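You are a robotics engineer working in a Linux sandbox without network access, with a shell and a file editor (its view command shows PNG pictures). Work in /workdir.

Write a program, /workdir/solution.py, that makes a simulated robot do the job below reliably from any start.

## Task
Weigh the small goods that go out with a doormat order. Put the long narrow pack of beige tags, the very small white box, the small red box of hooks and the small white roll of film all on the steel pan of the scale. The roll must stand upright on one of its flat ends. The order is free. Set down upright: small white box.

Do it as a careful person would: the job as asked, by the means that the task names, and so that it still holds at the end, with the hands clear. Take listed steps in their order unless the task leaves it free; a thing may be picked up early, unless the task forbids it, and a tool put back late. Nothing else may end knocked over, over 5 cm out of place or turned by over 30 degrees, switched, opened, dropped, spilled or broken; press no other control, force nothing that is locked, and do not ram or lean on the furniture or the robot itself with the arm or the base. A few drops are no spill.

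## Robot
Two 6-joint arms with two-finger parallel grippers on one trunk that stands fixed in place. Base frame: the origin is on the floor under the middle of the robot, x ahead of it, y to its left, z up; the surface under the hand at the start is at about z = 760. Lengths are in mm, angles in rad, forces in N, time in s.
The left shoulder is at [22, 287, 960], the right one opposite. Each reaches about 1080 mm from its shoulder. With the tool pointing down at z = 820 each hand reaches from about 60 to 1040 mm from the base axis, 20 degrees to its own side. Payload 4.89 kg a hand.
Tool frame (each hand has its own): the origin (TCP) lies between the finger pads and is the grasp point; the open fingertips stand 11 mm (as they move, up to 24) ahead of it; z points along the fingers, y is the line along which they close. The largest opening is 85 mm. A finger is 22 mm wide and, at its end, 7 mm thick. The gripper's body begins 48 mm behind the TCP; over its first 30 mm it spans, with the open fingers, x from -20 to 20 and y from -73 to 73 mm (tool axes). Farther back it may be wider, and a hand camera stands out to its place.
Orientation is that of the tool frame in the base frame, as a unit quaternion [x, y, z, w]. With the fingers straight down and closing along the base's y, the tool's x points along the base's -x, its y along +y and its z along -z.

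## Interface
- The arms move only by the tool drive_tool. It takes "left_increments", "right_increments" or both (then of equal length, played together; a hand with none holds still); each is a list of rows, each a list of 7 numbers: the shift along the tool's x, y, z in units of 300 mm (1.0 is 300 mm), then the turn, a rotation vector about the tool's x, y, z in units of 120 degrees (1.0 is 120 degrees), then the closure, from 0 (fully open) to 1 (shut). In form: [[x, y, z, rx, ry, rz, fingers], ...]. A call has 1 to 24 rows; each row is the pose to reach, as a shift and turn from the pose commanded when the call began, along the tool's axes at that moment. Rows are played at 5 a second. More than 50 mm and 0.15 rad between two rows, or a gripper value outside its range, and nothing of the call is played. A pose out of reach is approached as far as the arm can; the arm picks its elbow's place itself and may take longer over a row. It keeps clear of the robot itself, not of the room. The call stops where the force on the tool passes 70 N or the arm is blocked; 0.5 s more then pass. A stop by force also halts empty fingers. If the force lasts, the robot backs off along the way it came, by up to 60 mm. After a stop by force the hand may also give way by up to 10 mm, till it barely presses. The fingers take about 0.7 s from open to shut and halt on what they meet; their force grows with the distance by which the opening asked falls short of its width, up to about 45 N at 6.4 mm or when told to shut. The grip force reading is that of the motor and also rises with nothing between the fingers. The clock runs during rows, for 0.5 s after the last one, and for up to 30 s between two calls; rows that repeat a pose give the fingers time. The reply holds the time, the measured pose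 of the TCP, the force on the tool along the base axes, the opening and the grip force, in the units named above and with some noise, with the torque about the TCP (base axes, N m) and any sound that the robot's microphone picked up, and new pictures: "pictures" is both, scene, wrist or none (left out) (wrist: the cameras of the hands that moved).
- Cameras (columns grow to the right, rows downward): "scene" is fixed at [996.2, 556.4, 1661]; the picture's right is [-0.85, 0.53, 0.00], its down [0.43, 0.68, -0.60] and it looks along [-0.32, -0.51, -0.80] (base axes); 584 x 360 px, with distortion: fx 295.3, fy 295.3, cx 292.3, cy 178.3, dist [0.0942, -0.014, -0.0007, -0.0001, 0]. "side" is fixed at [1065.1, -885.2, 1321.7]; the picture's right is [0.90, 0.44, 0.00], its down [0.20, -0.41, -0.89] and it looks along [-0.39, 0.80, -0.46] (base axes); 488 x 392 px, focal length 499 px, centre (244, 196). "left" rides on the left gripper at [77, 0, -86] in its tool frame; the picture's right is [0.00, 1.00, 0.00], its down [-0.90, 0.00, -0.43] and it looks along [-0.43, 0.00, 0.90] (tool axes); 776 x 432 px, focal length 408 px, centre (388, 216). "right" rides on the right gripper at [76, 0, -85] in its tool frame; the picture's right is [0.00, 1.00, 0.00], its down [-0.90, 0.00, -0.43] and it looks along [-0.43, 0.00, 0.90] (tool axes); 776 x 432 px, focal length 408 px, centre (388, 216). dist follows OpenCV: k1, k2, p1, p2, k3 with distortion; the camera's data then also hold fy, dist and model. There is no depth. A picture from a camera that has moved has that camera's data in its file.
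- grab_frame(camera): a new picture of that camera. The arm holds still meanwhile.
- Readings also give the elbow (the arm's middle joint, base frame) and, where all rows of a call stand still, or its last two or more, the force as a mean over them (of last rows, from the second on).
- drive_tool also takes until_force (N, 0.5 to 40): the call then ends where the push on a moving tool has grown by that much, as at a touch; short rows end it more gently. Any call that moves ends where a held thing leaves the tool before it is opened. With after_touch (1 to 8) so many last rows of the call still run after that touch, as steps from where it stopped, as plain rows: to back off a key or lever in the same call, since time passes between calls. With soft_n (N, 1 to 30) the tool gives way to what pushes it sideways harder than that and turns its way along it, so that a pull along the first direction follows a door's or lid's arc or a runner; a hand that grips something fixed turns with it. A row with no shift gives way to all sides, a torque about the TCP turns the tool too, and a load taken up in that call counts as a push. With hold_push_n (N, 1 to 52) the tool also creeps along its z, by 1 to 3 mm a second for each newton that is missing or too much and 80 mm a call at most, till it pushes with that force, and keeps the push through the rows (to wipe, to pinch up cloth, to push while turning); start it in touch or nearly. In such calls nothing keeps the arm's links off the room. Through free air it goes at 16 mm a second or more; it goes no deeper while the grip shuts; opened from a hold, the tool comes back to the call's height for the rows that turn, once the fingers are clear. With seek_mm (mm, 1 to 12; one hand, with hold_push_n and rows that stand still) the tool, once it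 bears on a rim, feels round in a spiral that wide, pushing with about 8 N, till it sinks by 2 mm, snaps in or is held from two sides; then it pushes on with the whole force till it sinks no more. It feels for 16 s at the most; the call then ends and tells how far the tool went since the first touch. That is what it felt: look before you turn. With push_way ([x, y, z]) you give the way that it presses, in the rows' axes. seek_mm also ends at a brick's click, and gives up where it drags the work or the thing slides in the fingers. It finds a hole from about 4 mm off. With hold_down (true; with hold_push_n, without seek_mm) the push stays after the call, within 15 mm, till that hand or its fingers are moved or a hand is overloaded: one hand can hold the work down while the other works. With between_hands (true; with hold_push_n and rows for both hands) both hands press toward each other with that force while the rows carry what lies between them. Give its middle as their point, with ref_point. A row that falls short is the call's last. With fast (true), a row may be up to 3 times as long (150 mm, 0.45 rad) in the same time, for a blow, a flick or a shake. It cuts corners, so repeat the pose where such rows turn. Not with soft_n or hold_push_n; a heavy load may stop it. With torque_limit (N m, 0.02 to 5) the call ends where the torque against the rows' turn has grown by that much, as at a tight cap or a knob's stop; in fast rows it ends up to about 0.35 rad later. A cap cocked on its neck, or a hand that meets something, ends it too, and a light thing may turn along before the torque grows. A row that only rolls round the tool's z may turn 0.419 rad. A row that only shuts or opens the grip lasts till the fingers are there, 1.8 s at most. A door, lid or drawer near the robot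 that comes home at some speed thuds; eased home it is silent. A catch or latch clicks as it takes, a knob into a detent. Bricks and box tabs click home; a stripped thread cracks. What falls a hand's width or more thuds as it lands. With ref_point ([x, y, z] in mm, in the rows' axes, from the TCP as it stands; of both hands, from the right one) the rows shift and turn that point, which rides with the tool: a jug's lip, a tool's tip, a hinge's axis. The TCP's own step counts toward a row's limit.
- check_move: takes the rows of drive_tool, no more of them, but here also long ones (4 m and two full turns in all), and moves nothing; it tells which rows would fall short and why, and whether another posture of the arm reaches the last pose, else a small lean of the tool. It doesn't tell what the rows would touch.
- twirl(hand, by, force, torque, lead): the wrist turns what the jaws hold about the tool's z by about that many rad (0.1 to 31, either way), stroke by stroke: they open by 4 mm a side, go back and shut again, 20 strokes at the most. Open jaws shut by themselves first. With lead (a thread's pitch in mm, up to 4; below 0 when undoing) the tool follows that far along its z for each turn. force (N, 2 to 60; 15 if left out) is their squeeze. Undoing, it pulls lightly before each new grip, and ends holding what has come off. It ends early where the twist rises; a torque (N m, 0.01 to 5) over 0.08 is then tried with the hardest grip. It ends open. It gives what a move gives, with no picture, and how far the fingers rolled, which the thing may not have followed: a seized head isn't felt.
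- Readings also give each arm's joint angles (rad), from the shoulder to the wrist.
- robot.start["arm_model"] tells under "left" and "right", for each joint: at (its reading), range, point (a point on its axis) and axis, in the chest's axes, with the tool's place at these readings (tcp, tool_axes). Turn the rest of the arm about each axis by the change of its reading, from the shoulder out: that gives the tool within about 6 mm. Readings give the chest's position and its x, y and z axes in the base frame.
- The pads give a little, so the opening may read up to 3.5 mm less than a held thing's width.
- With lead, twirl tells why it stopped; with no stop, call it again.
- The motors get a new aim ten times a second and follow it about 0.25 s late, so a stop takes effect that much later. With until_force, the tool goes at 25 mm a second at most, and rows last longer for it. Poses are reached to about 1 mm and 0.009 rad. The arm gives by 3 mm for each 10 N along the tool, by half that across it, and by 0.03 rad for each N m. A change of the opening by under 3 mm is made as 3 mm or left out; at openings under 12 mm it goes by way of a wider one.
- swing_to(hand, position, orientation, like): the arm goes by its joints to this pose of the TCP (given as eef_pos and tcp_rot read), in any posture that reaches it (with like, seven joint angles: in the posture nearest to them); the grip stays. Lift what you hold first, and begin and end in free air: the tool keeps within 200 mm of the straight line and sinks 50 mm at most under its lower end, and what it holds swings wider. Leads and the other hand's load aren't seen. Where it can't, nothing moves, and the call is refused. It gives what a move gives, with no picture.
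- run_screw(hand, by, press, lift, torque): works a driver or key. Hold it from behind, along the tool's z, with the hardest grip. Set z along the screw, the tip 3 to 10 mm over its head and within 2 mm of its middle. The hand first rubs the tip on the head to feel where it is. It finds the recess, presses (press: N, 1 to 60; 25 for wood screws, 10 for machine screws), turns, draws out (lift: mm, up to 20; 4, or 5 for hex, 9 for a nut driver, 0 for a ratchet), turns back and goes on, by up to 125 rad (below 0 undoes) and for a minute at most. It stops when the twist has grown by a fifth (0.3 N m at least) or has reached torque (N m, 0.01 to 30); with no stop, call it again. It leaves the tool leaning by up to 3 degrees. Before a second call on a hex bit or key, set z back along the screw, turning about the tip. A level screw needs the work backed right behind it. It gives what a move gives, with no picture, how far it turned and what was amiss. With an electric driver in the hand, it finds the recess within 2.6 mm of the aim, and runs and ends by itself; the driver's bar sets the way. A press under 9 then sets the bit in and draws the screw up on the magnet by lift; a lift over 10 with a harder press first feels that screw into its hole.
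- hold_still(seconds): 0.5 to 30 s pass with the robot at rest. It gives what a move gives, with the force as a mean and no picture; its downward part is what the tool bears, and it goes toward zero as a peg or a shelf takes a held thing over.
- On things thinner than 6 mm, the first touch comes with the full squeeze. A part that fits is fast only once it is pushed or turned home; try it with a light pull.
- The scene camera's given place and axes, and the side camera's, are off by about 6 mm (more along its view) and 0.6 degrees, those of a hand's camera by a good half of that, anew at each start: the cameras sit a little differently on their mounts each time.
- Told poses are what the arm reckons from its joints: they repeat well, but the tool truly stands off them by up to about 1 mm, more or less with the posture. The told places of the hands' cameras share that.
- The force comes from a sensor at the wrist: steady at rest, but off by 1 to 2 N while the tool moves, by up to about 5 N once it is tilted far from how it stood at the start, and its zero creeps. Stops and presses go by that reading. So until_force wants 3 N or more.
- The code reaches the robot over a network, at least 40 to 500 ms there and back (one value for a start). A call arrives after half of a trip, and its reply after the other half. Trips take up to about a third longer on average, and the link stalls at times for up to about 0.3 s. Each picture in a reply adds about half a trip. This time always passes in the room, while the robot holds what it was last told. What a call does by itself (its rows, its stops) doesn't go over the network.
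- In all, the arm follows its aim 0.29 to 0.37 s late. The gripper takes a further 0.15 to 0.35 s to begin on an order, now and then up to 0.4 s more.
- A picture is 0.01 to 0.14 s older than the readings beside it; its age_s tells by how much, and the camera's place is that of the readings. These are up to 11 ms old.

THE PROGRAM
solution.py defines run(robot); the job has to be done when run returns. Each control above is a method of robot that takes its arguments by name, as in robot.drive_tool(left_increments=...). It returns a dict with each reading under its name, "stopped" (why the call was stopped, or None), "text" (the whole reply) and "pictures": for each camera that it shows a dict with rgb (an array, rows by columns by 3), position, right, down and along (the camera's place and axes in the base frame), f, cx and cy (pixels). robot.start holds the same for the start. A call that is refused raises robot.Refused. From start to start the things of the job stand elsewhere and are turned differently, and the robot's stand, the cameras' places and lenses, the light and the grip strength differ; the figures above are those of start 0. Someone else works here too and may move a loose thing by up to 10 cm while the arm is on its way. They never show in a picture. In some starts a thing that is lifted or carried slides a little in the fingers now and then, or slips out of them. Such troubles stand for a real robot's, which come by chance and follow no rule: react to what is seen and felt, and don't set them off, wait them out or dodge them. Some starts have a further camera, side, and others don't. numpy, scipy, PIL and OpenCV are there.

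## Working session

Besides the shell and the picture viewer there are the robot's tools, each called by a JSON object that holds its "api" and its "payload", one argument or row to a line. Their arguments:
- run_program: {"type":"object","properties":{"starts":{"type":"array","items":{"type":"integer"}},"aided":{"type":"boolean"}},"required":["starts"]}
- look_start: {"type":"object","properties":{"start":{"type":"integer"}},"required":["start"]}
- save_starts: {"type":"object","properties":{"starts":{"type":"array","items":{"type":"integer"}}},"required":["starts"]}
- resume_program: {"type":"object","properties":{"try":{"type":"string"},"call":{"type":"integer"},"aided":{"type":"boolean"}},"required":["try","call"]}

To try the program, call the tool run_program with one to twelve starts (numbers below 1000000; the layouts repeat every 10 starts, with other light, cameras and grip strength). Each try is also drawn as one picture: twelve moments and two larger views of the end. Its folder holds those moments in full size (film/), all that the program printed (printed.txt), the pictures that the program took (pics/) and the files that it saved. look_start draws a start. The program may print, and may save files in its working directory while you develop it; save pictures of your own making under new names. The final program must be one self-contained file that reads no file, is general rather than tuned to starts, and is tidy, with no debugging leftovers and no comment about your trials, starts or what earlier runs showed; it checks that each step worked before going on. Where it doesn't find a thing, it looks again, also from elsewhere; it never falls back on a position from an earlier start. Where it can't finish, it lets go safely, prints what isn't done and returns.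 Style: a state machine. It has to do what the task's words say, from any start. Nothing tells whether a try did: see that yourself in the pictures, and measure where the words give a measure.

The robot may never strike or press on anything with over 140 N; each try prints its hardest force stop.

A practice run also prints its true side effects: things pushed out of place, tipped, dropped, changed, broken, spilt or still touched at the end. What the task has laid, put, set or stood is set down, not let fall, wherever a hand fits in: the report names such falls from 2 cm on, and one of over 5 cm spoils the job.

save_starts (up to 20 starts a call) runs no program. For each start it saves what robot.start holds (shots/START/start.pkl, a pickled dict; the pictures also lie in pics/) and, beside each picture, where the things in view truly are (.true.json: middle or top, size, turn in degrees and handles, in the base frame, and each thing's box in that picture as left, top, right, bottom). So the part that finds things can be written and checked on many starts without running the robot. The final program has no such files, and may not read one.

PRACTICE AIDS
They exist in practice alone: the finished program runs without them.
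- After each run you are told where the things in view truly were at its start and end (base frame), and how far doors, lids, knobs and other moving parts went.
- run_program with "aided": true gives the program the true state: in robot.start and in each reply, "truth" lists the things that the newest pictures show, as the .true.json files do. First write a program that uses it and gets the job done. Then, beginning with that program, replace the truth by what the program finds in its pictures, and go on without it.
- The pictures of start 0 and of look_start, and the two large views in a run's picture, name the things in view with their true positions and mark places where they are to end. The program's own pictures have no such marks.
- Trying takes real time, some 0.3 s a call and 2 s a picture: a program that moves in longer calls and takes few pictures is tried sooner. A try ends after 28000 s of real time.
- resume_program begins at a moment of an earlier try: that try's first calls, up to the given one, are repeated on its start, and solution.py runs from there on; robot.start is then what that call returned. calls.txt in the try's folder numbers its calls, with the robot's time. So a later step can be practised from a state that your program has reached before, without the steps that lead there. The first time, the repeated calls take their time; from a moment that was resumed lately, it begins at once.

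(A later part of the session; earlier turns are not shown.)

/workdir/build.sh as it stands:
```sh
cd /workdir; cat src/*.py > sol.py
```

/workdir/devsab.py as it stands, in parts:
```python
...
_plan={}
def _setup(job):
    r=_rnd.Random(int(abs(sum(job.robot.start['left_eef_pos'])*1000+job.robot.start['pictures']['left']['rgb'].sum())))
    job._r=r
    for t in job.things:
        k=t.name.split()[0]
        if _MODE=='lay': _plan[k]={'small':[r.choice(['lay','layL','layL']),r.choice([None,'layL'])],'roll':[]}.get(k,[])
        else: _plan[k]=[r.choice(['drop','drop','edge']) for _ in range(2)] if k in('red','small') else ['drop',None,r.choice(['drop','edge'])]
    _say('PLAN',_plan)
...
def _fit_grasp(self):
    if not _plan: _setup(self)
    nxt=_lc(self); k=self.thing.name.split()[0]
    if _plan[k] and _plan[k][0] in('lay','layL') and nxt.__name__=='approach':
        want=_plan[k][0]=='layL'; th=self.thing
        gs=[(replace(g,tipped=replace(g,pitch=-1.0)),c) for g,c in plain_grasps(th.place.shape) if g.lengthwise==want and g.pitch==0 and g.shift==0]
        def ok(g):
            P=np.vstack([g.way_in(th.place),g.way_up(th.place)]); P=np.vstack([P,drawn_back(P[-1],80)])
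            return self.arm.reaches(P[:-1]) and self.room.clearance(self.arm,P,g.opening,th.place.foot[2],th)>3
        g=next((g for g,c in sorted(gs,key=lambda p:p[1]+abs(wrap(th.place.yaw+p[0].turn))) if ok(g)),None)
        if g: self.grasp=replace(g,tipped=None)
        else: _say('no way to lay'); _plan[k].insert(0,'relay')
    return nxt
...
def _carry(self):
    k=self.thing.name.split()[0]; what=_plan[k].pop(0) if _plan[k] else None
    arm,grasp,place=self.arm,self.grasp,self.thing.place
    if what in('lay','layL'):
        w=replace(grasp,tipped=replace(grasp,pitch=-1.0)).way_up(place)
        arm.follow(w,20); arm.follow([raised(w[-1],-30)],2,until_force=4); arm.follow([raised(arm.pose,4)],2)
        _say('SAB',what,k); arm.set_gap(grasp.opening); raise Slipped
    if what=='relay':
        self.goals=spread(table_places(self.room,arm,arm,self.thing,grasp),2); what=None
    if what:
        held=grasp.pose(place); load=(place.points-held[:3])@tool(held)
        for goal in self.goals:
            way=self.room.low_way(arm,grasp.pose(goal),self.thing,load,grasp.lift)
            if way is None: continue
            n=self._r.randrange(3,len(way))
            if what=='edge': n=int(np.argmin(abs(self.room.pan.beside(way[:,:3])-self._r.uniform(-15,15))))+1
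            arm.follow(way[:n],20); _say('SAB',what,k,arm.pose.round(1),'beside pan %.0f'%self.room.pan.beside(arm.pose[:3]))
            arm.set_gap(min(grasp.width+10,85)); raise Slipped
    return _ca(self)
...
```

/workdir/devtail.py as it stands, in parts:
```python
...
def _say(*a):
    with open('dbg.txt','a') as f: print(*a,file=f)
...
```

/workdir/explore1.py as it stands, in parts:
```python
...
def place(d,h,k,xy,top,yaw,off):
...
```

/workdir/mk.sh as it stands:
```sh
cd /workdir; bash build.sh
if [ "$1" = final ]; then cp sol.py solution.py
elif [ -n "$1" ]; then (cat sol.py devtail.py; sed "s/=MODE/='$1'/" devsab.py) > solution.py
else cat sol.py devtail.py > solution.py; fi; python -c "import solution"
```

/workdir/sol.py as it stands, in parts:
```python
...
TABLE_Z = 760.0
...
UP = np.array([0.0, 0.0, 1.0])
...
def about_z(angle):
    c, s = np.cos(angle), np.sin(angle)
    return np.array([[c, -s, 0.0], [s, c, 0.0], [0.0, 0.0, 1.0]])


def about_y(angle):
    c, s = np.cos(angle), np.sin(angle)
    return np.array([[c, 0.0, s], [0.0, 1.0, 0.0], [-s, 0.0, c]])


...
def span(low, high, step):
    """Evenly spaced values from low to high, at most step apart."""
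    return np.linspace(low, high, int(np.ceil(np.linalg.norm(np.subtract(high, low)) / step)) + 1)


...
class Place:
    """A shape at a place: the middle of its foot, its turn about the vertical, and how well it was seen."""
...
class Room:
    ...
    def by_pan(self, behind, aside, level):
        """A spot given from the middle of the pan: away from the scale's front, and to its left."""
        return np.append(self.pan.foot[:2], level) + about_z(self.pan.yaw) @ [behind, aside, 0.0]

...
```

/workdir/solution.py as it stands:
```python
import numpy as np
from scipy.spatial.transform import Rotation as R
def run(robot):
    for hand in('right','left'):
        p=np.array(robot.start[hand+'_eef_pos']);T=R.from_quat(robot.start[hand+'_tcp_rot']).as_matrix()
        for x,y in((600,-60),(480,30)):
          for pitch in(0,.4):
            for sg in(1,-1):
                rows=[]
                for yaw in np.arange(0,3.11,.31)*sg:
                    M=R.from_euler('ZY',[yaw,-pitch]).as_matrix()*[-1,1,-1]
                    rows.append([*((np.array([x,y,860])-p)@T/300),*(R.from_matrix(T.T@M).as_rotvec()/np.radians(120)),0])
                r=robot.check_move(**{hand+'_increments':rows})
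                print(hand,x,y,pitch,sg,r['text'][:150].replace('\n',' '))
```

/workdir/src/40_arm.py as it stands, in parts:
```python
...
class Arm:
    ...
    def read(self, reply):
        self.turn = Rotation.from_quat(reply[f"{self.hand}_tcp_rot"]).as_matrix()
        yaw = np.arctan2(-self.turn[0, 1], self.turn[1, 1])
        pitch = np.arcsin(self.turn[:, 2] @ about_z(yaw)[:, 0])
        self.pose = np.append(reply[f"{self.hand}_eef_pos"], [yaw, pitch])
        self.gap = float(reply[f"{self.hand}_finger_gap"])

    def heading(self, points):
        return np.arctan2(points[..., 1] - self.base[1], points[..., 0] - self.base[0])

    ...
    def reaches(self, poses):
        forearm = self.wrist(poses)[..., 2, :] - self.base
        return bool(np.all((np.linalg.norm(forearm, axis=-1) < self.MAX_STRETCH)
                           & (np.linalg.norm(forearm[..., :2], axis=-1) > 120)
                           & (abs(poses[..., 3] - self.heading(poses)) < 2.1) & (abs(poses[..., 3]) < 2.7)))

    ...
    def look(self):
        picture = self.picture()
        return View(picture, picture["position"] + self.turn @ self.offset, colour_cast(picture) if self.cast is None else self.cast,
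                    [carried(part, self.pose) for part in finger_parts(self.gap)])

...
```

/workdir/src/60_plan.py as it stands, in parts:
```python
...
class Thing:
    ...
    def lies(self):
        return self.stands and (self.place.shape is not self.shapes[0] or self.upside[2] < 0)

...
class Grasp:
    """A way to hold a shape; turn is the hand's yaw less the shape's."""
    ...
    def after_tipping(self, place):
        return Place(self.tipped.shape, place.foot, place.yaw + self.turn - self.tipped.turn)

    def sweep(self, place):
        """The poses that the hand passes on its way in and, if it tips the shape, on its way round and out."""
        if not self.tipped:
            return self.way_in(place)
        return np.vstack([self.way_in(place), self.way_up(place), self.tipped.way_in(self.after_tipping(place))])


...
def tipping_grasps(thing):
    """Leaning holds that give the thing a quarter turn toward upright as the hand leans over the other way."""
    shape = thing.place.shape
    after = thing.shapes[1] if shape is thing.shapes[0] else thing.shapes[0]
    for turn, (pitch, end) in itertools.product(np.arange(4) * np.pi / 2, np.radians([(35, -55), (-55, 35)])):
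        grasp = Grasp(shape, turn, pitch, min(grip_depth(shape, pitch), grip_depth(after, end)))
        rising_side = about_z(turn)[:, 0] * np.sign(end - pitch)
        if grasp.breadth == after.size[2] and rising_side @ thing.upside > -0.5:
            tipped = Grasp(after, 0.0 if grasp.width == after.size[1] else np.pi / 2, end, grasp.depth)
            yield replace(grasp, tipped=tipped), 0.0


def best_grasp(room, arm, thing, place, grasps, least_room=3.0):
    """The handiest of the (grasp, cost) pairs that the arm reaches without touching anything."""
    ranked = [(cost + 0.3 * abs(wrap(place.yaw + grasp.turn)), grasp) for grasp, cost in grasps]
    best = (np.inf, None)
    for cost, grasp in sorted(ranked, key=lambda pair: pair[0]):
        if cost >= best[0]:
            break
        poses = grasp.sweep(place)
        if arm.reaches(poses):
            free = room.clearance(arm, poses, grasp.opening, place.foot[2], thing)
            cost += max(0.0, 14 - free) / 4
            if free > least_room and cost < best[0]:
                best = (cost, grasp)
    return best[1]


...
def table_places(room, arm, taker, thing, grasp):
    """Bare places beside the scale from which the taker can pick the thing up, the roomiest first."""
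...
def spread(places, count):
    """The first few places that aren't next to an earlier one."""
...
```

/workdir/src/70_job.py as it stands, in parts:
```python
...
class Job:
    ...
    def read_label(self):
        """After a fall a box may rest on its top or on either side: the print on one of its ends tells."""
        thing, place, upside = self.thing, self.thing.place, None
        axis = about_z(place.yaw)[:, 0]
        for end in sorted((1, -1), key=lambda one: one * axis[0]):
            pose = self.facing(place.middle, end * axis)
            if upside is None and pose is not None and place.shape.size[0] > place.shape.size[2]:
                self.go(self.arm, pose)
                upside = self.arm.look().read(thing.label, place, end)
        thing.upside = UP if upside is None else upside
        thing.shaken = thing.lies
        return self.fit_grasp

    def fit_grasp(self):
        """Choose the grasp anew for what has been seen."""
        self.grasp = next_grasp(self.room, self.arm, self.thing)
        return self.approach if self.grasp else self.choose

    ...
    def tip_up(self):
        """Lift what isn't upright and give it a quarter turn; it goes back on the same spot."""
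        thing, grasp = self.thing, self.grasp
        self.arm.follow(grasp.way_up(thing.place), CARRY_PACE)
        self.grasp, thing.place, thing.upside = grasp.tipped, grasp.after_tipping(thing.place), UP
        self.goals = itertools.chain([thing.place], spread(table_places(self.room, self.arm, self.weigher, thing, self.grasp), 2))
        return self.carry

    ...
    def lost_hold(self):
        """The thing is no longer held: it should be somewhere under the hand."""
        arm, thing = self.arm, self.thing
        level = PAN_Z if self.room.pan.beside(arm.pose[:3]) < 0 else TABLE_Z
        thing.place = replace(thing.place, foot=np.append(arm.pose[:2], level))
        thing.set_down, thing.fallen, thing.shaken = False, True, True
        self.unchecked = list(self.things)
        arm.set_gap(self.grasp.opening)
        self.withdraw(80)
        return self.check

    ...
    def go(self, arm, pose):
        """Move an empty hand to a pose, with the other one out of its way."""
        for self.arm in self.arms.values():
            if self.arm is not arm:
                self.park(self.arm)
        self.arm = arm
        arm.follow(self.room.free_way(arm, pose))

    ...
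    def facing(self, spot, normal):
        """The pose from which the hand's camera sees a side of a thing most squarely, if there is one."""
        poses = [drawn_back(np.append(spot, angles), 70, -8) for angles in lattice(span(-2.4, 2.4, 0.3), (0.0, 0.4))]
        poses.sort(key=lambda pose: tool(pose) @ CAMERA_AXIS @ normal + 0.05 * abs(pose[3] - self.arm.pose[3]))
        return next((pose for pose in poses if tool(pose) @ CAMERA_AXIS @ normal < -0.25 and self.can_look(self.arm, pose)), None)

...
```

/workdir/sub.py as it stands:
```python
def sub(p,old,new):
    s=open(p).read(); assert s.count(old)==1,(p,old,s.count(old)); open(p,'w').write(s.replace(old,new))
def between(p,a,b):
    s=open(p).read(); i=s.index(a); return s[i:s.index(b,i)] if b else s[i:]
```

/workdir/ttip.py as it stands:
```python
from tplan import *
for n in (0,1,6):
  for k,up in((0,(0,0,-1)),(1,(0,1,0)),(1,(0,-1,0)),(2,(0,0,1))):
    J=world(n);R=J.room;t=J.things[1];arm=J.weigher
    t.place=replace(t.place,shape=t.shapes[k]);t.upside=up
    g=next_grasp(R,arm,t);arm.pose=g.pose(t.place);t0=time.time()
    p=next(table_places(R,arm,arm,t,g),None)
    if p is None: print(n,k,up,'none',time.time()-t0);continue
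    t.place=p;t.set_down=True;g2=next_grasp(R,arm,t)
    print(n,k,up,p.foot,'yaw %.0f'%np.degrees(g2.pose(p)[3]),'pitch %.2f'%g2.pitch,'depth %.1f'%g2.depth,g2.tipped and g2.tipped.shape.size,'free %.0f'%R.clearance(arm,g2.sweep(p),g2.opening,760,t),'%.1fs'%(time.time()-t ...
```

{"api": "run_program", "payload": {
  "starts": [1],
  "aided": true
}}

```text
start 1: the program ran to its end; ended at 2 s after 16 calls; force stops 0; side effects: none; picture: runs/013_start1/film.png
truly, at the start (base frame, mm): white film roll middle [892.0, 198.0, 792.0], turned -176.0 degrees; parcel scale pan top [710.0, -450.0, 865.0], turned -90.0 degrees; pack of kraft tags middle [892.0, 268.0, 769.0], turned -92.0 degrees; small white box middle [756.0, -28.0, 773.0], turned -27.0 degrees; red box of hooks middle [589.0, -213.0, 772.0], turned 135.0 degrees; parcel scale tare button middle [546.0, -510.0, 824.0], slid to -0.0 (shut 0.0, open 2.0); black divider board middle [672.0, 197.0, 835.0], turned -111.0 degrees; amber parcel tape middle [518.0, 129.0, 782.0], turned -90.0 degrees; yellow parcel tape middle [536.0, 234.0, 784.0], turned -90.0 degrees; parcel scale middle [690.0, -450.0, 970.0], turned -90.0 degrees; mat grip pack middle [661.0, 146.0, 776.0], turned -93.0 degrees; mat grip pack middle [671.0, 190.0, 776.0], turned -93.0 degrees; mat grip pack middle [663.0, 101.0, 776.0], turned -93.0 degrees; black grip box middle [697.0, 167.0, 797.0], turned -93.0 degrees; mat grip pack middle [669.0, 145.0, 768.0], turned -93.0 degrees; mat grip pack middle [659.0, 101.0, 768.0], turned -93.0 degrees
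truly, at the end (base frame, mm): white film roll middle [892.0, 198.0, 792.0], turned -176.0 degrees; parcel scale pan top [710.0, -450.0, 865.0], turned -90.0 degrees; pack of kraft tags middle [892.0, 268.0, 769.0], turned -92.0 degrees; small white box middle [756.0, -28.0, 773.0], turned -27.0 degrees; red box of hooks middle [589.0, -213.0, 772.0], turned 135.0 degrees; parcel scale tare button middle [546.0, -510.0, 824.0], slid to -0.0 (shut 0.0, open 2.0); black divider board middle [672.0, 197.0, 835.0], turned -111.0 degrees; amber parcel tape middle [518.0, 129.0, 782.0], turned -90.0 degrees; yellow parcel tape middle [536.0, 234.0, 784.0], turned -90.0 degrees; parcel scale middle [690.0, -450.0, 970.0], turned -90.0 degrees; mat grip pack middle [661.0, 146.0, 776.0], turned -93.0 degrees; mat grip pack middle [671.0, 190.0, 776.0], turned -93.0 degrees; mat grip pack middle [663.0, 101.0, 776.0], turned -93.0 degrees; black grip box middle [697.0, 167.0, 797.0], turned -93.0 degrees; mat grip pack middle [669.0, 145.0, 768.0], turned -93.0 degrees; mat grip pack middle [659.0, 101.0, 768.0], turned -93.0 degrees
truly, parts that move: parcel scale tare button slides from 0 (shut) to 2 (open) mm: -0 at the start, -0 to -0 on the way, -0 at the end
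right 600 -60 0 1 every row is in reach
right 600 -60 0 -1 right hand would fall short: row 10, 11 (row 10: joint 6 at its end (1 is at the shoulder); short by 1.0 mm and 0.105 rad; another posture of the arm 
right 600 -60 0.4 1 every row is in reach
right 600 -60 0.4 -1 right hand would fall short: row 10, 11 (row 10: joint 6 at its end (1 is at the shoulder); short by 2.0 mm and 0.122 rad; another posture of the arm 
right 480 30 0 1 every row is in reach
right 480 30 0 -1 right hand would fall short: row 10, 11 (row 10: joint 6 at its end (1 is at the shoulder); short by 2.0 mm and 0.332 rad; another posture of the arm 
right 480 30 0.4 1 every row is in reach
right 480 30 0.4 -1 right hand would fall short: row 7, 8, 9, 10, 11 (row 7: the arm would meet the other arm; short by 0.0 mm and 0.227 rad; another posture of the arm r
left 600 -60 0 1 left hand would fall short: row 10, 11 (row 10: joint 6 at its end (1 is at the shoulder); short by 1.0 mm and 0.262 rad; another posture of the arm r
left 600 -60 0 -1 every row is in reach
left 600 -60 0.4 1 left hand would fall short: row 10, 11 (row 10: joint 6 at its end (1 is at the shoulder); short by 2.0 mm and 0.279 rad; another posture of the arm r
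left 600 -60 0.4 -1 every row is in reach
left 480 30 0 1 left hand would fall short: row 10, 11 (row 10: joint 6 at its end (1 is at the shoulder); short by 2.0 mm and 0.244 rad; another posture of the arm r
left 480 30 0 -1 every row is in reach
left 480 30 0.4 1 left hand would fall short: row 10, 11 (row 10: joint 6 at its end (1 is at the shoulder); short by 2.0 mm and 0.244 rad; another posture of the arm r
left 480 30 0.4 -1 every row is in reach
```

```bash
cd /workdir && python - <<'E'
from sub import *
sub('src/40_arm.py',"self.heading(poses)) < 2.1) & (abs(poses[..., 3]) < 2.7)","self.heading(poses)) < 2.55) & (abs(poses[..., 3]) < 2.9)")
p='src/60_plan.py'
sub(p,"self.upside[2] < 0)","self.upside[2] < -0.5)")
sub(p,'''    def sweep(self, place):''','''    def tip(self, direction):
        """A direction in the shape's axes, as it lies in those of the tipped shape."""
        return about_z(self.tipped.turn) @ about_y(self.pitch - self.tipped.pitch) @ about_z(-self.turn) @ direction

    def sweep(self, place):''')
sub(p,between(p,"        rising_side = ","def best_grasp"),'''        grasp.tipped = Grasp(after, 0.0 if grasp.width == after.size[1] else np.pi / 2, end, grasp.depth)
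        if grasp.breadth == after.size[2] and grasp.tip(thing.upside)[2] > -0.5:
            yield grasp, 0.0


''')
p='src/70_job.py'
sub(p,"grasp.after_tipping(thing.place), UP","grasp.after_tipping(thing.place), grasp.tip(thing.upside)")
sub(p,between(p,"        thing, place, upside = self.thing","    def fit_grasp"),'''        thing, place = self.thing, self.thing.place
        axis = about_z(place.yaw)[:, 0]
        ends = sorted((1, -1), key=lambda end: end * axis[0]) if place.shape.size[0] > place.shape.size[2] else []
        for end in ends:
            pose = self.facing(place.middle, end * axis)
            if pose is not None:
                self.go(self.arm, pose)
                upside = self.arm.look().read(thing.label, place, end)
                if upside is not None:
                    thing.upside = upside
                    break
        thing.shaken = thing.lies
        return self.fit_grasp

''')
sub(p,"thing.set_down, thing.fallen, thing.shaken = False, True, True","thing.set_down, thing.fallen, thing.shaken, thing.upside = False, True, True, UP")
sub(p,"span(-2.4, 2.4, 0.3)","span(-2.8, 2.8, 0.2)")
s=open('devsab.py').read()
s=s.replace("else: _say('no way to lay'); _plan[k].insert(0,'relay')","else: _say('no way to lay'); _plan[k].insert(0,'relay')")
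s=s.replace("self.goals=spread(table_places(self.room,arm,arm,self.thing,grasp),2); what=None",
 "self.goals=iter([Place(grasp.shape,self.room.by_pan(-190,350,TABLE_Z),self._r.uniform(-.5,.5)+(np.pi/2 if _plan[k][0]=='layL' else 0))]); what=None")
s=s.replace(",r.choice([None,'layL'])]","]").replace("['lay','layL','layL']","['lay','layL']")
open('devsab.py','w').write(s)
E
python ttip.py | head -4; bash mk.sh lay
```

```text
0 0 (0, 0, -1) [600.  30. 760.] yaw 135 pitch 0.61 depth -2.6 [40. 26. 21.] free 26 1.5s
0 1 (0, 1, 0) [600.  30. 760.] yaw 135 pitch 0.61 depth 1.5 [40. 21. 26.] free 27 1.0s
0 1 (0, -1, 0) [600.  30. 760.] yaw 135 pitch -0.96 depth -2.6 [40. 21. 26.] free 26 1.0s
0 2 (0, 0, 1) [620.  30. 760.] yaw 135 pitch 0.61 depth 1.7 [40. 21. 26.] free 18 0.6s
```

{"api": "run_program", "payload": {
  "starts": [1,7,2,4],
  "aided": true
}}

```text
start 1: the program ran to its end; ended at 587 s after 222 calls; force stops 0; side effects: none; picture: runs/014_start1/film.png
truly, at the start (base frame, mm): white film roll middle [892.0, 198.0, 792.0], turned -176.0 degrees; parcel scale pan top [710.0, -450.0, 865.0], turned -90.0 degrees; pack of kraft tags middle [892.0, 268.0, 769.0], turned -92.0 degrees; small white box middle [756.0, -28.0, 773.0], turned -27.0 degrees; red box of hooks middle [589.0, -213.0, 772.0], turned 135.0 degrees; parcel scale tare button middle [546.0, -510.0, 824.0], slid to -0.0 (shut 0.0, open 2.0); black divider board middle [672.0, 197.0, 835.0], turned -111.0 degrees; amber parcel tape middle [518.0, 129.0, 782.0], turned -90.0 degrees; yellow parcel tape middle [536.0, 234.0, 784.0], turned -90.0 degrees; parcel scale middle [690.0, -450.0, 970.0], turned -90.0 degrees; mat grip pack middle [661.0, 146.0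, 776.0], turned -93.0 degrees; mat grip pack middle [671.0, 190.0, 776.0], turned -93.0 degrees; mat grip pack middle [663.0, 101.0, 776.0], turned -93.0 degrees; black grip box middle [697.0, 167.0, 797.0], turned -93.0 degrees; mat grip pack middle [669.0, 145.0, 768.0], turned -93.0 degrees; mat grip pack middle [659.0, 101.0, 768.0], turned -93.0 degrees
truly, at the end (base frame, mm): white film roll middle [671.0, -444.0, 896.0], turned -178.0 degrees; parcel scale pan top [710.0, -450.0, 865.0], turned -90.0 degrees; pack of kraft tags middle [712.0, -344.0, 873.0], turned -90.0 degrees; small white box middle [729.0, -503.0, 878.0], turned 90.0 degrees; red box of hooks middle [670.0, -553.0, 877.0], turned 179.0 degrees; parcel scale tare button middle [546.0, -510.0, 824.0], slid to -0.0 (shut 0.0, open 2.0)
truly, parts that move: parcel scale tare button slides from 0 (shut) to 2 (open) mm: -0 at the start, -0 to -0 on the way, -0 at the end; stapler arm turns from 0 (shut) to 9 (open) degrees: -0 at the start, -0 to -0 on the way, -0 at the end
All four things are on the pan.

start 7: the program ran to its end; ended at 769 s after 265 calls; force stops 0; side effects: none; picture: runs/014_start7/film.png
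truly, at the start (base frame, mm): white film roll middle [828.0, 265.0, 792.0], turned -90.0 degrees; parcel scale pan top [660.0, -400.0, 865.0], turned -90.0 degrees; pack of kraft tags middle [842.0, 317.0, 769.0], turned -93.0 degrees; small white box middle [540.0, -25.0, 773.0], turned -43.0 degrees; red box of hooks middle [718.0, -151.0, 772.0], turned 62.0 degrees; parcel scale middle [640.0, -400.0, 970.0], turned -90.0 degrees; parcel scale tare button middle [496.0, -460.0, 824.0], slid to -0.0 (shut 0.0, open 2.0); black divider board middle [622.0, 247.0, 835.0], turned -112.0 degrees; mat grip pack middle [613.0, 151.0, 776.0], turned -93.0 degrees; amber parcel tape middle [468.0, 179.0, 782.0], turned -90.0 degrees; mat grip pack middle [609.0, 151.0, 768.0], turned -93.0 degrees; mat grip pack middle [611.0, 196.0, 776.0], turned -93.0 degrees; mat grip pack middle [619.0, 195.0, 768.0], turned -93.0 degrees; black grip box middle [647.0, 217.0, 797.0], turned -93.0 degrees; mat grip pack middle [621.0, 240.0, 776.0], turned -93.0 degrees; mat grip pack middle [617.0, 240.0, 768.0], turned -93.0 degrees
truly, at the end (base frame, mm): white film roll middle [618.0, -391.0, 896.0], turned -89.0 degrees; parcel scale pan top [660.0, -400.0, 865.0], turned -90.0 degrees; pack of kraft tags middle [658.0, -290.0, 873.0], turned -89.0 degrees; small white box middle [681.0, -451.0, 878.0], turned 90.0 degrees; red box of hooks middle [620.0, -502.0, 877.0], turned -180.0 degrees; parcel scale tare button middle [496.0, -460.0, 824.0], slid to -0.0 (shut 0.0, open 2.0); parcel scale middle [640.0, -400.0, 970.0], turned -90.0 degrees
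truly, parts that move: parcel scale tare button slides from 0 (shut) to 2 (open) mm: -0 at the start, -0 to -0 on the way, -0 at the end; stapler arm turns from 0 (shut) to 9 (open) degrees: -0 at the start, -0 to -0 on the way, -0 at the end
All four things are on the pan.

start 2: the program ran to its end; ended at 550 s after 220 calls; force stops 0; side effects: none; picture: runs/014_start2/film.png
truly, at the start (base frame, mm): white film roll middle [878.0, 265.0, 792.0], turned -90.0 degrees; parcel scale pan top [710.0, -400.0, 865.0], turned -90.0 degrees; pack of kraft tags middle [892.0, 317.0, 769.0], turned -93.0 degrees; small white box middle [703.0, -176.0, 773.0], turned 20.0 degrees; red box of hooks middle [577.0, -175.0, 772.0], turned 168.0 degrees; parcel scale middle [690.0, -400.0, 970.0], turned -90.0 degrees; black divider board middle [672.0, 247.0, 835.0], turned -112.0 degrees; amber parcel tape middle [518.0, 179.0, 782.0], turned -90.0 degrees; yellow parcel tape middle [536.0, 284.0, 784.0], turned -90.0 degrees; mat grip pack middle [663.0, 151.0, 776.0], turned -93.0 degrees; mat grip pack middle [661.0, 196.0, 776.0], turned -93.0 degrees; mat grip pack middle [669.0, 195.0, 768.0], turned -93.0 degrees; mat grip pack middle [671.0, 240.0, 776.0], turned -93.0 degrees; black grip box middle [697.0, 217.0, 797.0], turned -93.0 degrees; mat grip pack middle [667.0, 240.0, 768.0], turned -93.0 degrees; mat grip pack middle [670.0, 284.0, 776.0], turned -93.0 degrees
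truly, at the end (base frame, mm): white film roll middle [669.0, -392.0, 896.0], turned -91.0 degrees; parcel scale pan top [710.0, -400.0, 865.0], turned -90.0 degrees; pack of kraft tags middle [709.0, -292.0, 873.0], turned -90.0 degrees; small white box middle [730.0, -443.0, 878.0], turned 90.0 degrees; red box of hooks middle [671.0, -502.0, 877.0], turned 90.0 degrees; parcel scale tare button middle [546.0, -460.0, 824.0], slid to -0.0 (shut 0.0, open 2.0)
truly, parts that move: parcel scale tare button slides from 0 (shut) to 2 (open) mm: -0 at the start, -0 to -0 on the way, -0 at the end; stapler arm turns from 0 (shut) to 9 (open) degrees: -0 at the start, -0 to -0 on the way, -0 at the end
All four things are on the pan.

start 4: the program ran to its end; ended at 534 s after 211 calls; force stops 0; side effects: none; picture: runs/014_start4/film.png
truly, at the start (base frame, mm): white film roll middle [878.0, 265.0, 792.0], turned -90.0 degrees; parcel scale pan top [710.0, -400.0, 865.0], turned -90.0 degrees; pack of kraft tags middle [892.0, 317.0, 769.0], turned -93.0 degrees; small white box middle [697.0, -123.0, 773.0], turned 55.0 degrees; red box of hooks middle [482.0, -153.0, 772.0], turned -29.0 degrees; parcel scale middle [690.0, -400.0, 970.0], turned -90.0 degrees; parcel scale tare button middle [546.0, -460.0, 824.0], slid to -0.0 (shut 0.0, open 2.0); white ballpoint pen middle [583.0, 341.0, 766.0], turned -93.0 degrees; yellow parcel tape middle [536.0, 284.0, 784.0], turned -90.0 degrees
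truly, at the end (base frame, mm): white film roll middle [670.0, -391.0, 896.0], turned -91.0 degrees; parcel scale pan top [710.0, -400.0, 865.0], turned -90.0 degrees; pack of kraft tags middle [711.0, -292.0, 873.0], turned -90.0 degrees; small white box middle [727.0, -442.0, 878.0], turned -90.0 degrees; red box of hooks middle [670.0, -502.0, 877.0], turned 0.0 degrees; parcel scale tare button middle [546.0, -460.0, 824.0], slid to -0.0 (shut 0.0, open 2.0)
truly, parts that move: parcel scale tare button slides from 0 (shut) to 2 (open) mm: -0 at the start, -0 to -0 on the way, -0 at the end; top drawer unit drawer slides from 0 (shut) to 455 (open) mm: 0 at the start, 0 to 0 on the way, 0 at the end; stapler arm turns from 0 (shut) to 9 (open) degrees: -0 at the start, -0 to -0 on the way, -0 at the end
All four things are on the pan.
```

```bash
cd /workdir; for r in runs/014*; do echo == $r; grep -E "SAB|upside|TIP|RAISED|check>.*small" $r/dbg.txt | grep -v "approach>" | sed 's/  */ /g; s/[-+]*[0-9]\.[0-9]*e-[0-9]*/0/g' | cut -c1-140 | head -16; done
```

```text
== runs/014_start1
 156.3 #58 p17 check>choose (2s) small 40x21x26 [ 523 -101 760] y-71 s0.83 err [ 1 -1 0] tilt 0
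SAB layL small
 202.5 #77 p20 check>choose (3s) small 40x26x21 [526 -98 760] y-71 s0.88 err [-3 -1 0] tilt 90
 224.4 #84 p23 read_label>fit_grasp (2s) upside [-0. -1. -0.]
 265.4 #100 p25 check>choose (1s) small 40x26x21 [561 -93 760] y45 s0.84 err [-2 -2 0] tilt 90
 285.2 #107 p28 read_label>fit_grasp (2s) upside [-0. -1. -0.]
 285.2 #107 p28 fit_grasp>approach (0s) small 40x26x21 [565 -93 760] y45 s0.92 err [ 2 -2 0] tilt 90 | right yaw 135 p -0.96 w 40 sh 0 op 64
 328.5 #124 p30 check>choose (1s) small 40x21x26 [567 -95 760] y44 s0.88 err [ 2 -2 0] tilt 0
 345.7 #131 p33 read_label>fit_grasp (2s) upside [0. 0. 1.]
 389.7 #148 p35 check>choose (2s) small 40x21x26 [ 729 -503 865] y-2 s0.81 err [0 0 0] tilt 0
== runs/014_start2
 134.7 #51 p17 check>choose (1s) small 40x21x26 [518 -55 760] y-19 s0.91 err [ 0 -4 0] tilt 0
SAB lay small
 212.8 #86 p23 check>choose (3s) small 26x21x40 [533 -56 760] y-17 s0.81 err [1 0 0] tilt 90
 217.7 #88 p24 read_label>fit_grasp (0s) upside [0. 0. 1.]
 248.9 #102 p26 check>choose (1s) small 26x21x40 [557 -61 760] y-44 s0.78 err [0 1 0] tilt 90
 258.1 #105 p27 read_label>fit_grasp (0s) upside [0. 0. 1.]
 258.1 #105 p27 fit_grasp>approach (0s) small 26x21x40 [560 -65 760] y-46 s0.83 err [ 3 -3 0] tilt 90 | right yaw 134 p 0.61 w 21 sh 0 op 45
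 293.8 #121 p29 check>choose (1s) small 40x21x26 [562 -67 760] y-45 s0.82 err [ 2 -2 0] tilt 0
 316.0 #129 p32 read_label>fit_grasp (1s) upside [0. 0. 1.]
 360.2 #146 p34 check>choose (1s) small 40x21x26 [ 728 -444 865] y-0 s0.78 err [-2 -1 0] tilt 0
== runs/014_start4
 155.7 #59 p17 check>choose (2s) small 40x21x26 [523 -52 760] y-62 s0.88 err [ 2 -1 0] tilt 0
SAB layL small
 200.1 #78 p20 check>choose (3s) small 40x26x21 [529 -46 760] y-64 s0.84 err [0 0 0] tilt 90
 212.4 #82 p22 read_label>fit_grasp (1s) upside [-0. -1. -0.]
 247.7 #97 p24 check>choose (2s) small 40x26x21 [561 -42 760] y45 s0.82 err [ 0 -1 0] tilt 90
 259.0 #101 p26 read_label>fit_grasp (1s) upside [-0. -1. -0.]
 259.0 #101 p26 fit_grasp>approach (0s) small 40x26x21 [564 -41 760] y45 s0.89 err [3 0 0] tilt 90 | right yaw 135 p -0.96 w 40 sh 0 op 64 T
 295.7 #117 p28 check>choose (1s) small 40x21x26 [567 -42 760] y44 s0.90 err [3 0 0] tilt 0
 304.7 #121 p30 read_label>fit_grasp (1s) upside [0. 0. 1.]
 344.6 #137 p32 check>choose (1s) small 40x21x26 [ 727 -442 865] y-1 s0.81 err [0 0 0] tilt 0
== runs/014_start7
SAB lay small
 181.6 #61 p18 check>choose (6s) small 26x21x40 [551 -16 760] y46 s0.64 err [2 0 0] tilt 90
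 202.0 #67 p21 read_label>fit_grasp (0s) upside [0. 0. 1.]
 260.2 #84 p24 check>choose (3s) small 26x21x40 [503 16 760] y-44 s0.83 err [-1 -1 0] tilt 90
 265.1 #86 p25 read_label>fit_grasp (0s) upside [0. 0. 1.]
 265.1 #86 p25 fit_grasp>approach (0s) small 26x21x40 [502 18 760] y-44 s0.78 err [-2 1 0] tilt 90 | right yaw -44 p 0.61 w 21 sh 0 op 45 TI
 306.1 #102 p27 check>choose (1s) small 40x21x26 [500 20 760] y-43 s0.90 err [-3 2 0] tilt 179
 324.9 #109 p30 read_label>fit_grasp (2s) upside [-0. -0. -1.]
 371.8 #125 p32 check>choose (1s) small 40x21x26 [504 17 760] y46 s0.81 err [ 0 -1 0] tilt 180
 390.2 #131 p35 read_label>fit_grasp (2s) upside [-0. -0. -1.]
 390.2 #131 p35 fit_grasp>approach (0s) small 40x21x26 [502 20 760] y43 s0.86 err [-2 2 0] tilt 180 | right yaw -47 p 0.61 w 40 sh 0 op 64 T
 431.3 #147 p37 check>choose (1s) small 40x26x21 [501 22 760] y45 s0.85 err [-1 2 0] tilt 90
 448.5 #153 p40 read_label>fit_grasp (2s) upside [-0. -1. -0.]
 448.5 #153 p40 fit_grasp>approach (0s) small 40x26x21 [501 21 760] y44 s0.88 err [-1 1 0] tilt 90 | right yaw -46 p 0.61 w 40 sh 0 op 64 TI
 489.7 #169 p42 check>choose (1s) small 40x21x26 [501 23 760] y45 s0.86 err [-1 2 0] tilt 0
 507.4 #175 p45 read_label>fit_grasp (2s) upside [0. 0. 1.]
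```

```bash
cd /workdir && bash mk.sh drop
```

```text
(no output)
```

{"api": "run_program", "payload": {
  "starts": [1,7,9,16],
  "aided": true
}}

```text
start 1: the program ran to its end; ended at 923 s after 333 calls; force stops 0; side effects: tag pack was dropped, not set down; picture: runs/015_start1/film.png
truly, at the start (base frame, mm): white film roll middle [892.0, 198.0, 792.0], turned -176.0 degrees; parcel scale pan top [710.0, -450.0, 865.0], turned -90.0 degrees; pack of kraft tags middle [892.0, 268.0, 769.0], turned -92.0 degrees; small white box middle [756.0, -28.0, 773.0], turned -27.0 degrees; red box of hooks middle [589.0, -213.0, 772.0], turned 135.0 degrees; parcel scale tare button middle [546.0, -510.0, 824.0], slid to -0.0 (shut 0.0, open 2.0); black divider board middle [672.0, 197.0, 835.0], turned -111.0 degrees; amber parcel tape middle [518.0, 129.0, 782.0], turned -90.0 degrees; yellow parcel tape middle [536.0, 234.0, 784.0], turned -90.0 degrees; parcel scale middle [690.0, -450.0, 970.0], turned -90.0 degrees; mat grip pack middle [661.0, 146.0, 776.0], turned -93.0 degrees; mat grip pack middle [671.0, 190.0, 776.0], turned -93.0 degrees; mat grip pack middle [663.0, 101.0, 776.0], turned -93.0 degrees; black grip box middle [697.0, 167.0, 797.0], turned -93.0 degrees; mat grip pack middle [669.0, 145.0, 768.0], turned -93.0 degrees; mat grip pack middle [659.0, 101.0, 768.0], turned -93.0 degrees
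truly, at the end (base frame, mm): white film roll middle [851.0, 96.0, 792.0], turned 180.0 degrees; parcel scale pan top [710.0, -450.0, 865.0], turned -90.0 degrees; pack of kraft tags middle [880.0, 141.0, 772.0], turned -92.0 degrees; small white box middle [731.0, -493.0, 878.0], turned 0.0 degrees; red box of hooks middle [670.0, -553.0, 877.0], turned -180.0 degrees; parcel scale tare button middle [546.0, -510.0, 824.0], slid to -0.0 (shut 0.0, open 2.0)
truly, parts that move: parcel scale tare button slides from 0 (shut) to 2 (open) mm: -0 at the start, -0 to -0 on the way, -0 at the end; stapler arm turns from 0 (shut) to 9 (open) degrees: -0 at the start, -0 to -0 on the way, -0 at the end
Not done: roll of film, pack of tags.

start 7: the program ran to its end; ended at 654 s after 224 calls; force stops 0; side effects: none; picture: runs/015_start7/film.png
truly, at the start (base frame, mm): white film roll middle [828.0, 265.0, 792.0], turned -90.0 degrees; parcel scale pan top [660.0, -400.0, 865.0], turned -90.0 degrees; pack of kraft tags middle [842.0, 317.0, 769.0], turned -93.0 degrees; small white box middle [540.0, -25.0, 773.0], turned -43.0 degrees; red box of hooks middle [718.0, -151.0, 772.0], turned 62.0 degrees; parcel scale middle [640.0, -400.0, 970.0], turned -90.0 degrees; parcel scale tare button middle [496.0, -460.0, 824.0], slid to -0.0 (shut 0.0, open 2.0); black divider board middle [622.0, 247.0, 835.0], turned -112.0 degrees; mat grip pack middle [613.0, 151.0, 776.0], turned -93.0 degrees; amber parcel tape middle [468.0, 179.0, 782.0], turned -90.0 degrees; mat grip pack middle [609.0, 151.0, 768.0], turned -93.0 degrees; mat grip pack middle [611.0, 196.0, 776.0], turned -93.0 degrees; mat grip pack middle [619.0, 195.0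, 768.0], turned -93.0 degrees; black grip box middle [647.0, 217.0, 797.0], turned -93.0 degrees; mat grip pack middle [621.0, 240.0, 776.0], turned -93.0 degrees; mat grip pack middle [617.0, 240.0, 768.0], turned -93.0 degrees
truly, at the end (base frame, mm): white film roll middle [619.0, -390.0, 896.0], turned -89.0 degrees; parcel scale pan top [660.0, -400.0, 865.0], turned -90.0 degrees; pack of kraft tags middle [660.0, -291.0, 873.0], turned -90.0 degrees; small white box middle [680.0, -451.0, 878.0], turned -90.0 degrees; red box of hooks middle [618.0, -500.0, 877.0], turned 90.0 degrees; parcel scale tare button middle [496.0, -460.0, 824.0], slid to -0.0 (shut 0.0, open 2.0); parcel scale middle [640.0, -400.0, 970.0], turned -90.0 degrees
truly, parts that move: parcel scale tare button slides from 0 (shut) to 2 (open) mm: -0 at the start, -0 to -0 on the way, -0 at the end; stapler arm turns from 0 (shut) to 9 (open) degrees: -0 at the start, -0 to -0 on the way, -0 at the end
All four things are on the pan.

start 9: the program ran to its end; ended at 620 s after 231 calls; force stops 0; side effects: none; picture: runs/015_start9/film.png
truly, at the start (base frame, mm): white film roll middle [878.0, 215.0, 792.0], turned -90.0 degrees; parcel scale pan top [710.0, -450.0, 865.0], turned -90.0 degrees; pack of kraft tags middle [892.0, 267.0, 769.0], turned -93.0 degrees; small white box middle [662.0, -248.0, 773.0], turned 35.0 degrees; red box of hooks middle [598.0, -147.0, 772.0], turned 157.0 degrees; parcel scale tare button middle [546.0, -510.0, 824.0], slid to -0.0 (shut 0.0, open 2.0); parcel scale middle [690.0, -450.0, 970.0], turned -90.0 degrees; white ballpoint pen middle [583.0, 291.0, 766.0], turned -93.0 degrees; yellow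 parcel tape middle [536.0, 234.0, 784.0], turned -90.0 degrees; grey doormat middle [769.0, 606.0, 775.0], its own corners [[384.0, 901.0, 730.0], [380.0, 383.0, 731.0], [1163.0, 326.0, 778.0], [1179.0, 811.0, 778.0]], 100% lying open
truly, at the end (base frame, mm): white film roll middle [670.0, -442.0, 896.0], turned -95.0 degrees; parcel scale pan top [710.0, -450.0, 865.0], turned -90.0 degrees; pack of kraft tags middle [711.0, -343.0, 873.0], turned -91.0 degrees; small white box middle [729.0, -493.0, 878.0], turned 90.0 degrees; red box of hooks middle [667.0, -552.0, 877.0], turned 179.0 degrees; parcel scale tare button middle [546.0, -510.0, 824.0], slid to -0.0 (shut 0.0, open 2.0)
truly, parts that move: parcel scale tare button slides from 0 (shut) to 2 (open) mm: -0 at the start, -0 to -0 on the way, -0 at the end; stapler arm turns from 0 (shut) to 9 (open) degrees: -0 at the start, -0 to -0 on the way, -0 at the end
All four things are on the pan.

start 16: the program ran to its end; ended at 700 s after 266 calls; force stops 0; side effects: none; picture: runs/015_start16/film.png
truly, at the start (base frame, mm): white film roll middle [778.0, 315.0, 792.0], turned -90.0 degrees; parcel scale pan top [610.0, -350.0, 865.0], turned -90.0 degrees; pack of kraft tags middle [792.0, 368.0, 769.0], turned -92.0 degrees; small white box middle [637.0, -58.0, 773.0], turned -49.0 degrees; red box of hooks middle [469.0, -109.0, 772.0], turned -29.0 degrees; parcel scale middle [590.0, -350.0, 970.0], turned -90.0 degrees; black divider board middle [572.0, 297.0, 835.0], turned -111.0 degrees; mat grip pack middle [563.0, 201.0, 776.0], turned -93.0 degrees; mat grip pack middle [559.0, 201.0, 768.0], turned -93.0 degrees; mat grip pack middle [561.0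, 246.0, 776.0], turned -93.0 degrees; black grip box middle [597.0, 267.0, 797.0], turned -93.0 degrees; mat grip pack middle [569.0, 245.0, 768.0], turned -93.0 degrees; amber parcel tape middle [418.0, 229.0, 782.0], turned -90.0 degrees; mat grip pack middle [571.0, 290.0, 776.0], turned -93.0 degrees; mat grip pack middle [567.0, 290.0, 768.0], turned -93.0 degrees; orange crayon marker middle [659.0, 256.0, 774.0], turned 177.0 degrees
truly, at the end (base frame, mm): white film roll middle [566.0, -342.0, 896.0], turned -102.0 degrees; parcel scale pan top [610.0, -350.0, 865.0], turned -90.0 degrees; pack of kraft tags middle [607.0, -241.0, 873.0], turned -90.0 degrees; small white box middle [626.0, -392.0, 878.0], turned -89.0 degrees; red box of hooks middle [569.0, -453.0, 877.0], turned 1.0 degrees; parcel scale tare button middle [446.0, -410.0, 824.0], slid to -0.0 (shut 0.0, open 2.0); parcel scale middle [590.0, -350.0, 970.0], turned -90.0 degrees; yellow parcel tape middle [436.0, 334.0, 784.0], turned -90.0 degrees; black divider board middle [572.0, 297.0, 835.0], turned -111.0 degrees; white ballpoint pen middle [482.0, 391.0, 766.0], turned -93.0 degrees
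truly, parts that move: stapler arm turns from 0 (shut) to 9 (open) degrees: -0 at the start, -0 to -0 on the way, -0 at the end; parcel scale tare button slides from 0 (shut) to 2 (open) mm: -0 at the start, -0 to -0 on the way, -0 at the end
All four things are on the pan.
```

```bash
cd /workdir; sed -n '/SAB drop roll/,$p' runs/015_start1/dbg.txt | grep -v "changed by as\|set_down>\|choose_goals\|^    " | sed 's/  */ /g' | cut -c1-130 | head -60
```

```text
SAB drop roll [857.7 109.8 857.8 -0. -0. ] beside pan 406
 345.5 #141 p34 lost_hold>check (0s) 
 347.4 #143 p35 check>choose (2s) roll 58x58x62 [851 101 760] y0 s0.99 err [-1 0 -1] tilt 1
 359.4 #146 p36 fit_grasp>approach (0s) roll 58x58x62 [850 100 760] y0 s0.94 err [-2 -1 -1] tilt 1 | right yaw 0 p 0.25 w 58 sh 0 
 367.8 #150 p37 approach>pick_up (1s) roll 58x58x62 [849 101 760] y0 s0.94 err [-3 0 -1] tilt 1
 376.8 #153 p37 carry>let_go (19s) to 58x58x62 [849 101 760] y0 s0.94
 397.4 #154 p37 let_go>lost_hold (0s) 
 402.3 #157 p37 lost_hold>check (0s) 
 404.2 #159 p38 check>choose (2s) roll 58x58x62 [851 100 760] y0 s0.94 err [ 0 0 -1] tilt 1
 408.1 #161 p39 fit_grasp>approach (0s) roll 58x58x62 [849 100 760] y0 s0.94 err [-2 0 -1] tilt 1 | right yaw 0 p 0.25 w 58 sh 0 o
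 414.2 #164 p40 approach>pick_up (1s) roll 58x58x62 [848 100 760] y0 s0.94 err [-3 0 -1] tilt 1
 422.5 #167 p40 carry>let_go (0s) to 58x58x62 [849 101 760] y0 s0.94
 442.6 #168 p40 let_go>lost_hold (0s) 
 447.5 #171 p40 lost_hold>check (0s) 
 449.4 #173 p41 check>choose (2s) roll 58x58x62 [851 100 760] y0 s0.94 err [-1 0 -1] tilt 1
 453.3 #175 p42 fit_grasp>approach (0s) roll 58x58x62 [850 100 760] y0 s0.95 err [-2 0 -1] tilt 1 | right yaw 0 p 0.25 w 58 sh 0 o
 459.6 #178 p43 approach>pick_up (1s) roll 58x58x62 [849 100 760] y0 s0.95 err [-3 0 -1] tilt 1
 468.1 #181 p43 carry>let_go (17s) to 58x58x62 [849 100 760] y0 s0.95
 487.1 #182 p43 let_go>lost_hold (0s) 
 492.0 #185 p43 lost_hold>check (0s) 
 493.9 #187 p44 check>choose (2s) roll 58x58x62 [849 100 760] y0 s0.94 err [-3 0 -1] tilt 1
 497.4 #189 p45 fit_grasp>approach (0s) roll 58x58x62 [850 100 760] y0 s0.94 err [-2 0 -1] tilt 1 | right yaw 0 p 0.25 w 58 sh 0 o
 503.1 #192 p46 approach>pick_up (1s) roll 58x58x62 [849 100 760] y0 s0.94 err [-3 0 -1] tilt 1
 511.5 #195 p46 carry>let_go (16s) to 58x58x62 [849 100 760] y0 s0.94
 529.1 #196 p46 let_go>lost_hold (0s) 
 534.1 #199 p46 lost_hold>check (0s) 
 536.0 #201 p47 check>choose (2s) roll 58x58x62 [848 100 760] y0 s0.95 err [-3 0 -1] tilt 1
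 539.6 #203 p48 fit_grasp>approach (0s) roll 58x58x62 [848 100 760] y0 s0.94 err [-3 0 -1] tilt 1 | right yaw 0 p 0.25 w 58 sh 0 o
 544.9 #206 p49 approach>pick_up (1s) roll 58x58x62 [848 100 760] y0 s0.94 err [-3 0 -1] tilt 1
 553.7 #209 p49 carry>let_go (18s) to 58x58x62 [848 100 760] y0 s0.94
 573.6 #210 p49 let_go>lost_hold (0s) 
 578.5 #213 p49 lost_hold>check (0s) 
 580.4 #215 p50 check>choose (2s) roll 58x58x62 [849 99 760] y0 s0.92 err [-2 0 -1] tilt 1
 584.1 #217 p51 fit_grasp>approach (0s) roll 58x58x62 [849 99 760] y0 s0.95 err [-2 0 -1] tilt 1 | right yaw 0 p 0.25 w 58 sh 0 op
 589.5 #220 p52 approach>pick_up (1s) roll 58x58x62 [849 99 760] y0 s0.95 err [-2 0 -1] tilt 1
 598.4 #223 p52 carry>let_go (17s) to 58x58x62 [849 99 760] y0 s0.95
 616.6 #224 p52 let_go>lost_hold (0s) 
 621.5 #227 p52 lost_hold>check (0s) 
 623.4 #229 p53 check>choose (2s) roll 58x58x62 [848 98 760] y0 s0.94 err [-3 -1 -1] tilt 1
 627.2 #231 p54 fit_grasp>approach (0s) roll 58x58x62 [849 98 760] y0 s0.95 err [-2 -1 -1] tilt 1 | right yaw 0 p 0.25 w 58 sh 0 o
 632.6 #234 p55 approach>pick_up (1s) roll 58x58x62 [849 98 760] y0 s0.95 err [-2 -1 -1] tilt 1
 641.3 #237 p55 carry>let_go (17s) to 58x58x62 [849 98 760] y0 s0.95
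 660.1 #238 p55 let_go>lost_hold (0s) 
 665.2 #241 p55 lost_hold>check (0s) 
 667.1 #243 p56 check>choose (2s) roll 58x58x62 [850 98 760] y0 s0.94 err [-1 0 -1] tilt 1
 670.7 #245 p57 fit_grasp>approach (0s) roll 58x58x62 [848 98 760] y0 s0.94 err [-3 0 -1] tilt 1 | right yaw 0 p 0.25 w 58 sh 0 op
 676.6 #248 p58 approach>pick_up (1s) roll 58x58x62 [848 98 760] y0 s0.94 err [-3 0 -1] tilt 1
 685.6 #251 p58 carry>let_go (17s) to 58x58x62 [848 98 760] y0 s0.94
 704.5 #252 p58 let_go>lost_hold (0s) 
 709.8 #255 p58 lost_hold>check (0s) 
 711.7 #257 p59 check>choose (2s) roll 58x58x62 [849 97 760] y0 s0.94 err [-2 -1 -1] tilt 1
 715.4 #259 p60 fit_grasp>approach (0s) roll 58x58x62 [849 97 760] y0 s0.94 err [-2 -1 -1] tilt 1 | right yaw 0 p 0.25 w 58 sh 0 o
 720.5 #262 p61 approach>pick_up (1s) roll 58x58x62 [848 97 760] y0 s0.94 err [-3 -1 -1] tilt 1
 729.4 #265 p61 carry>let_go (15s) to 58x58x62 [848 97 760] y0 s0.94
 746.0 #266 p61 let_go>lost_hold (0s) 
 751.8 #269 p61 lost_hold>check (0s) 
 753.6 #271 p62 check>choose (2s) roll 58x58x62 [850 97 760] y0 s0.94 err [-2 0 -1] tilt 1
 757.3 #273 p63 fit_grasp>approach (0s) roll 58x58x62 [850 97 760] y0 s0.94 err [-2 0 -1] tilt 1 | right yaw 0 p 0.25 w 58 sh 0 op
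 763.2 #276 p64 approach>pick_up (1s) roll 58x58x62 [850 97 760] y0 s0.94 err [-2 0 -1] tilt 1
 771.7 #279 p64 carry>let_go (16s) to 58x58x62 [850 97 760] y0 s0.94
```

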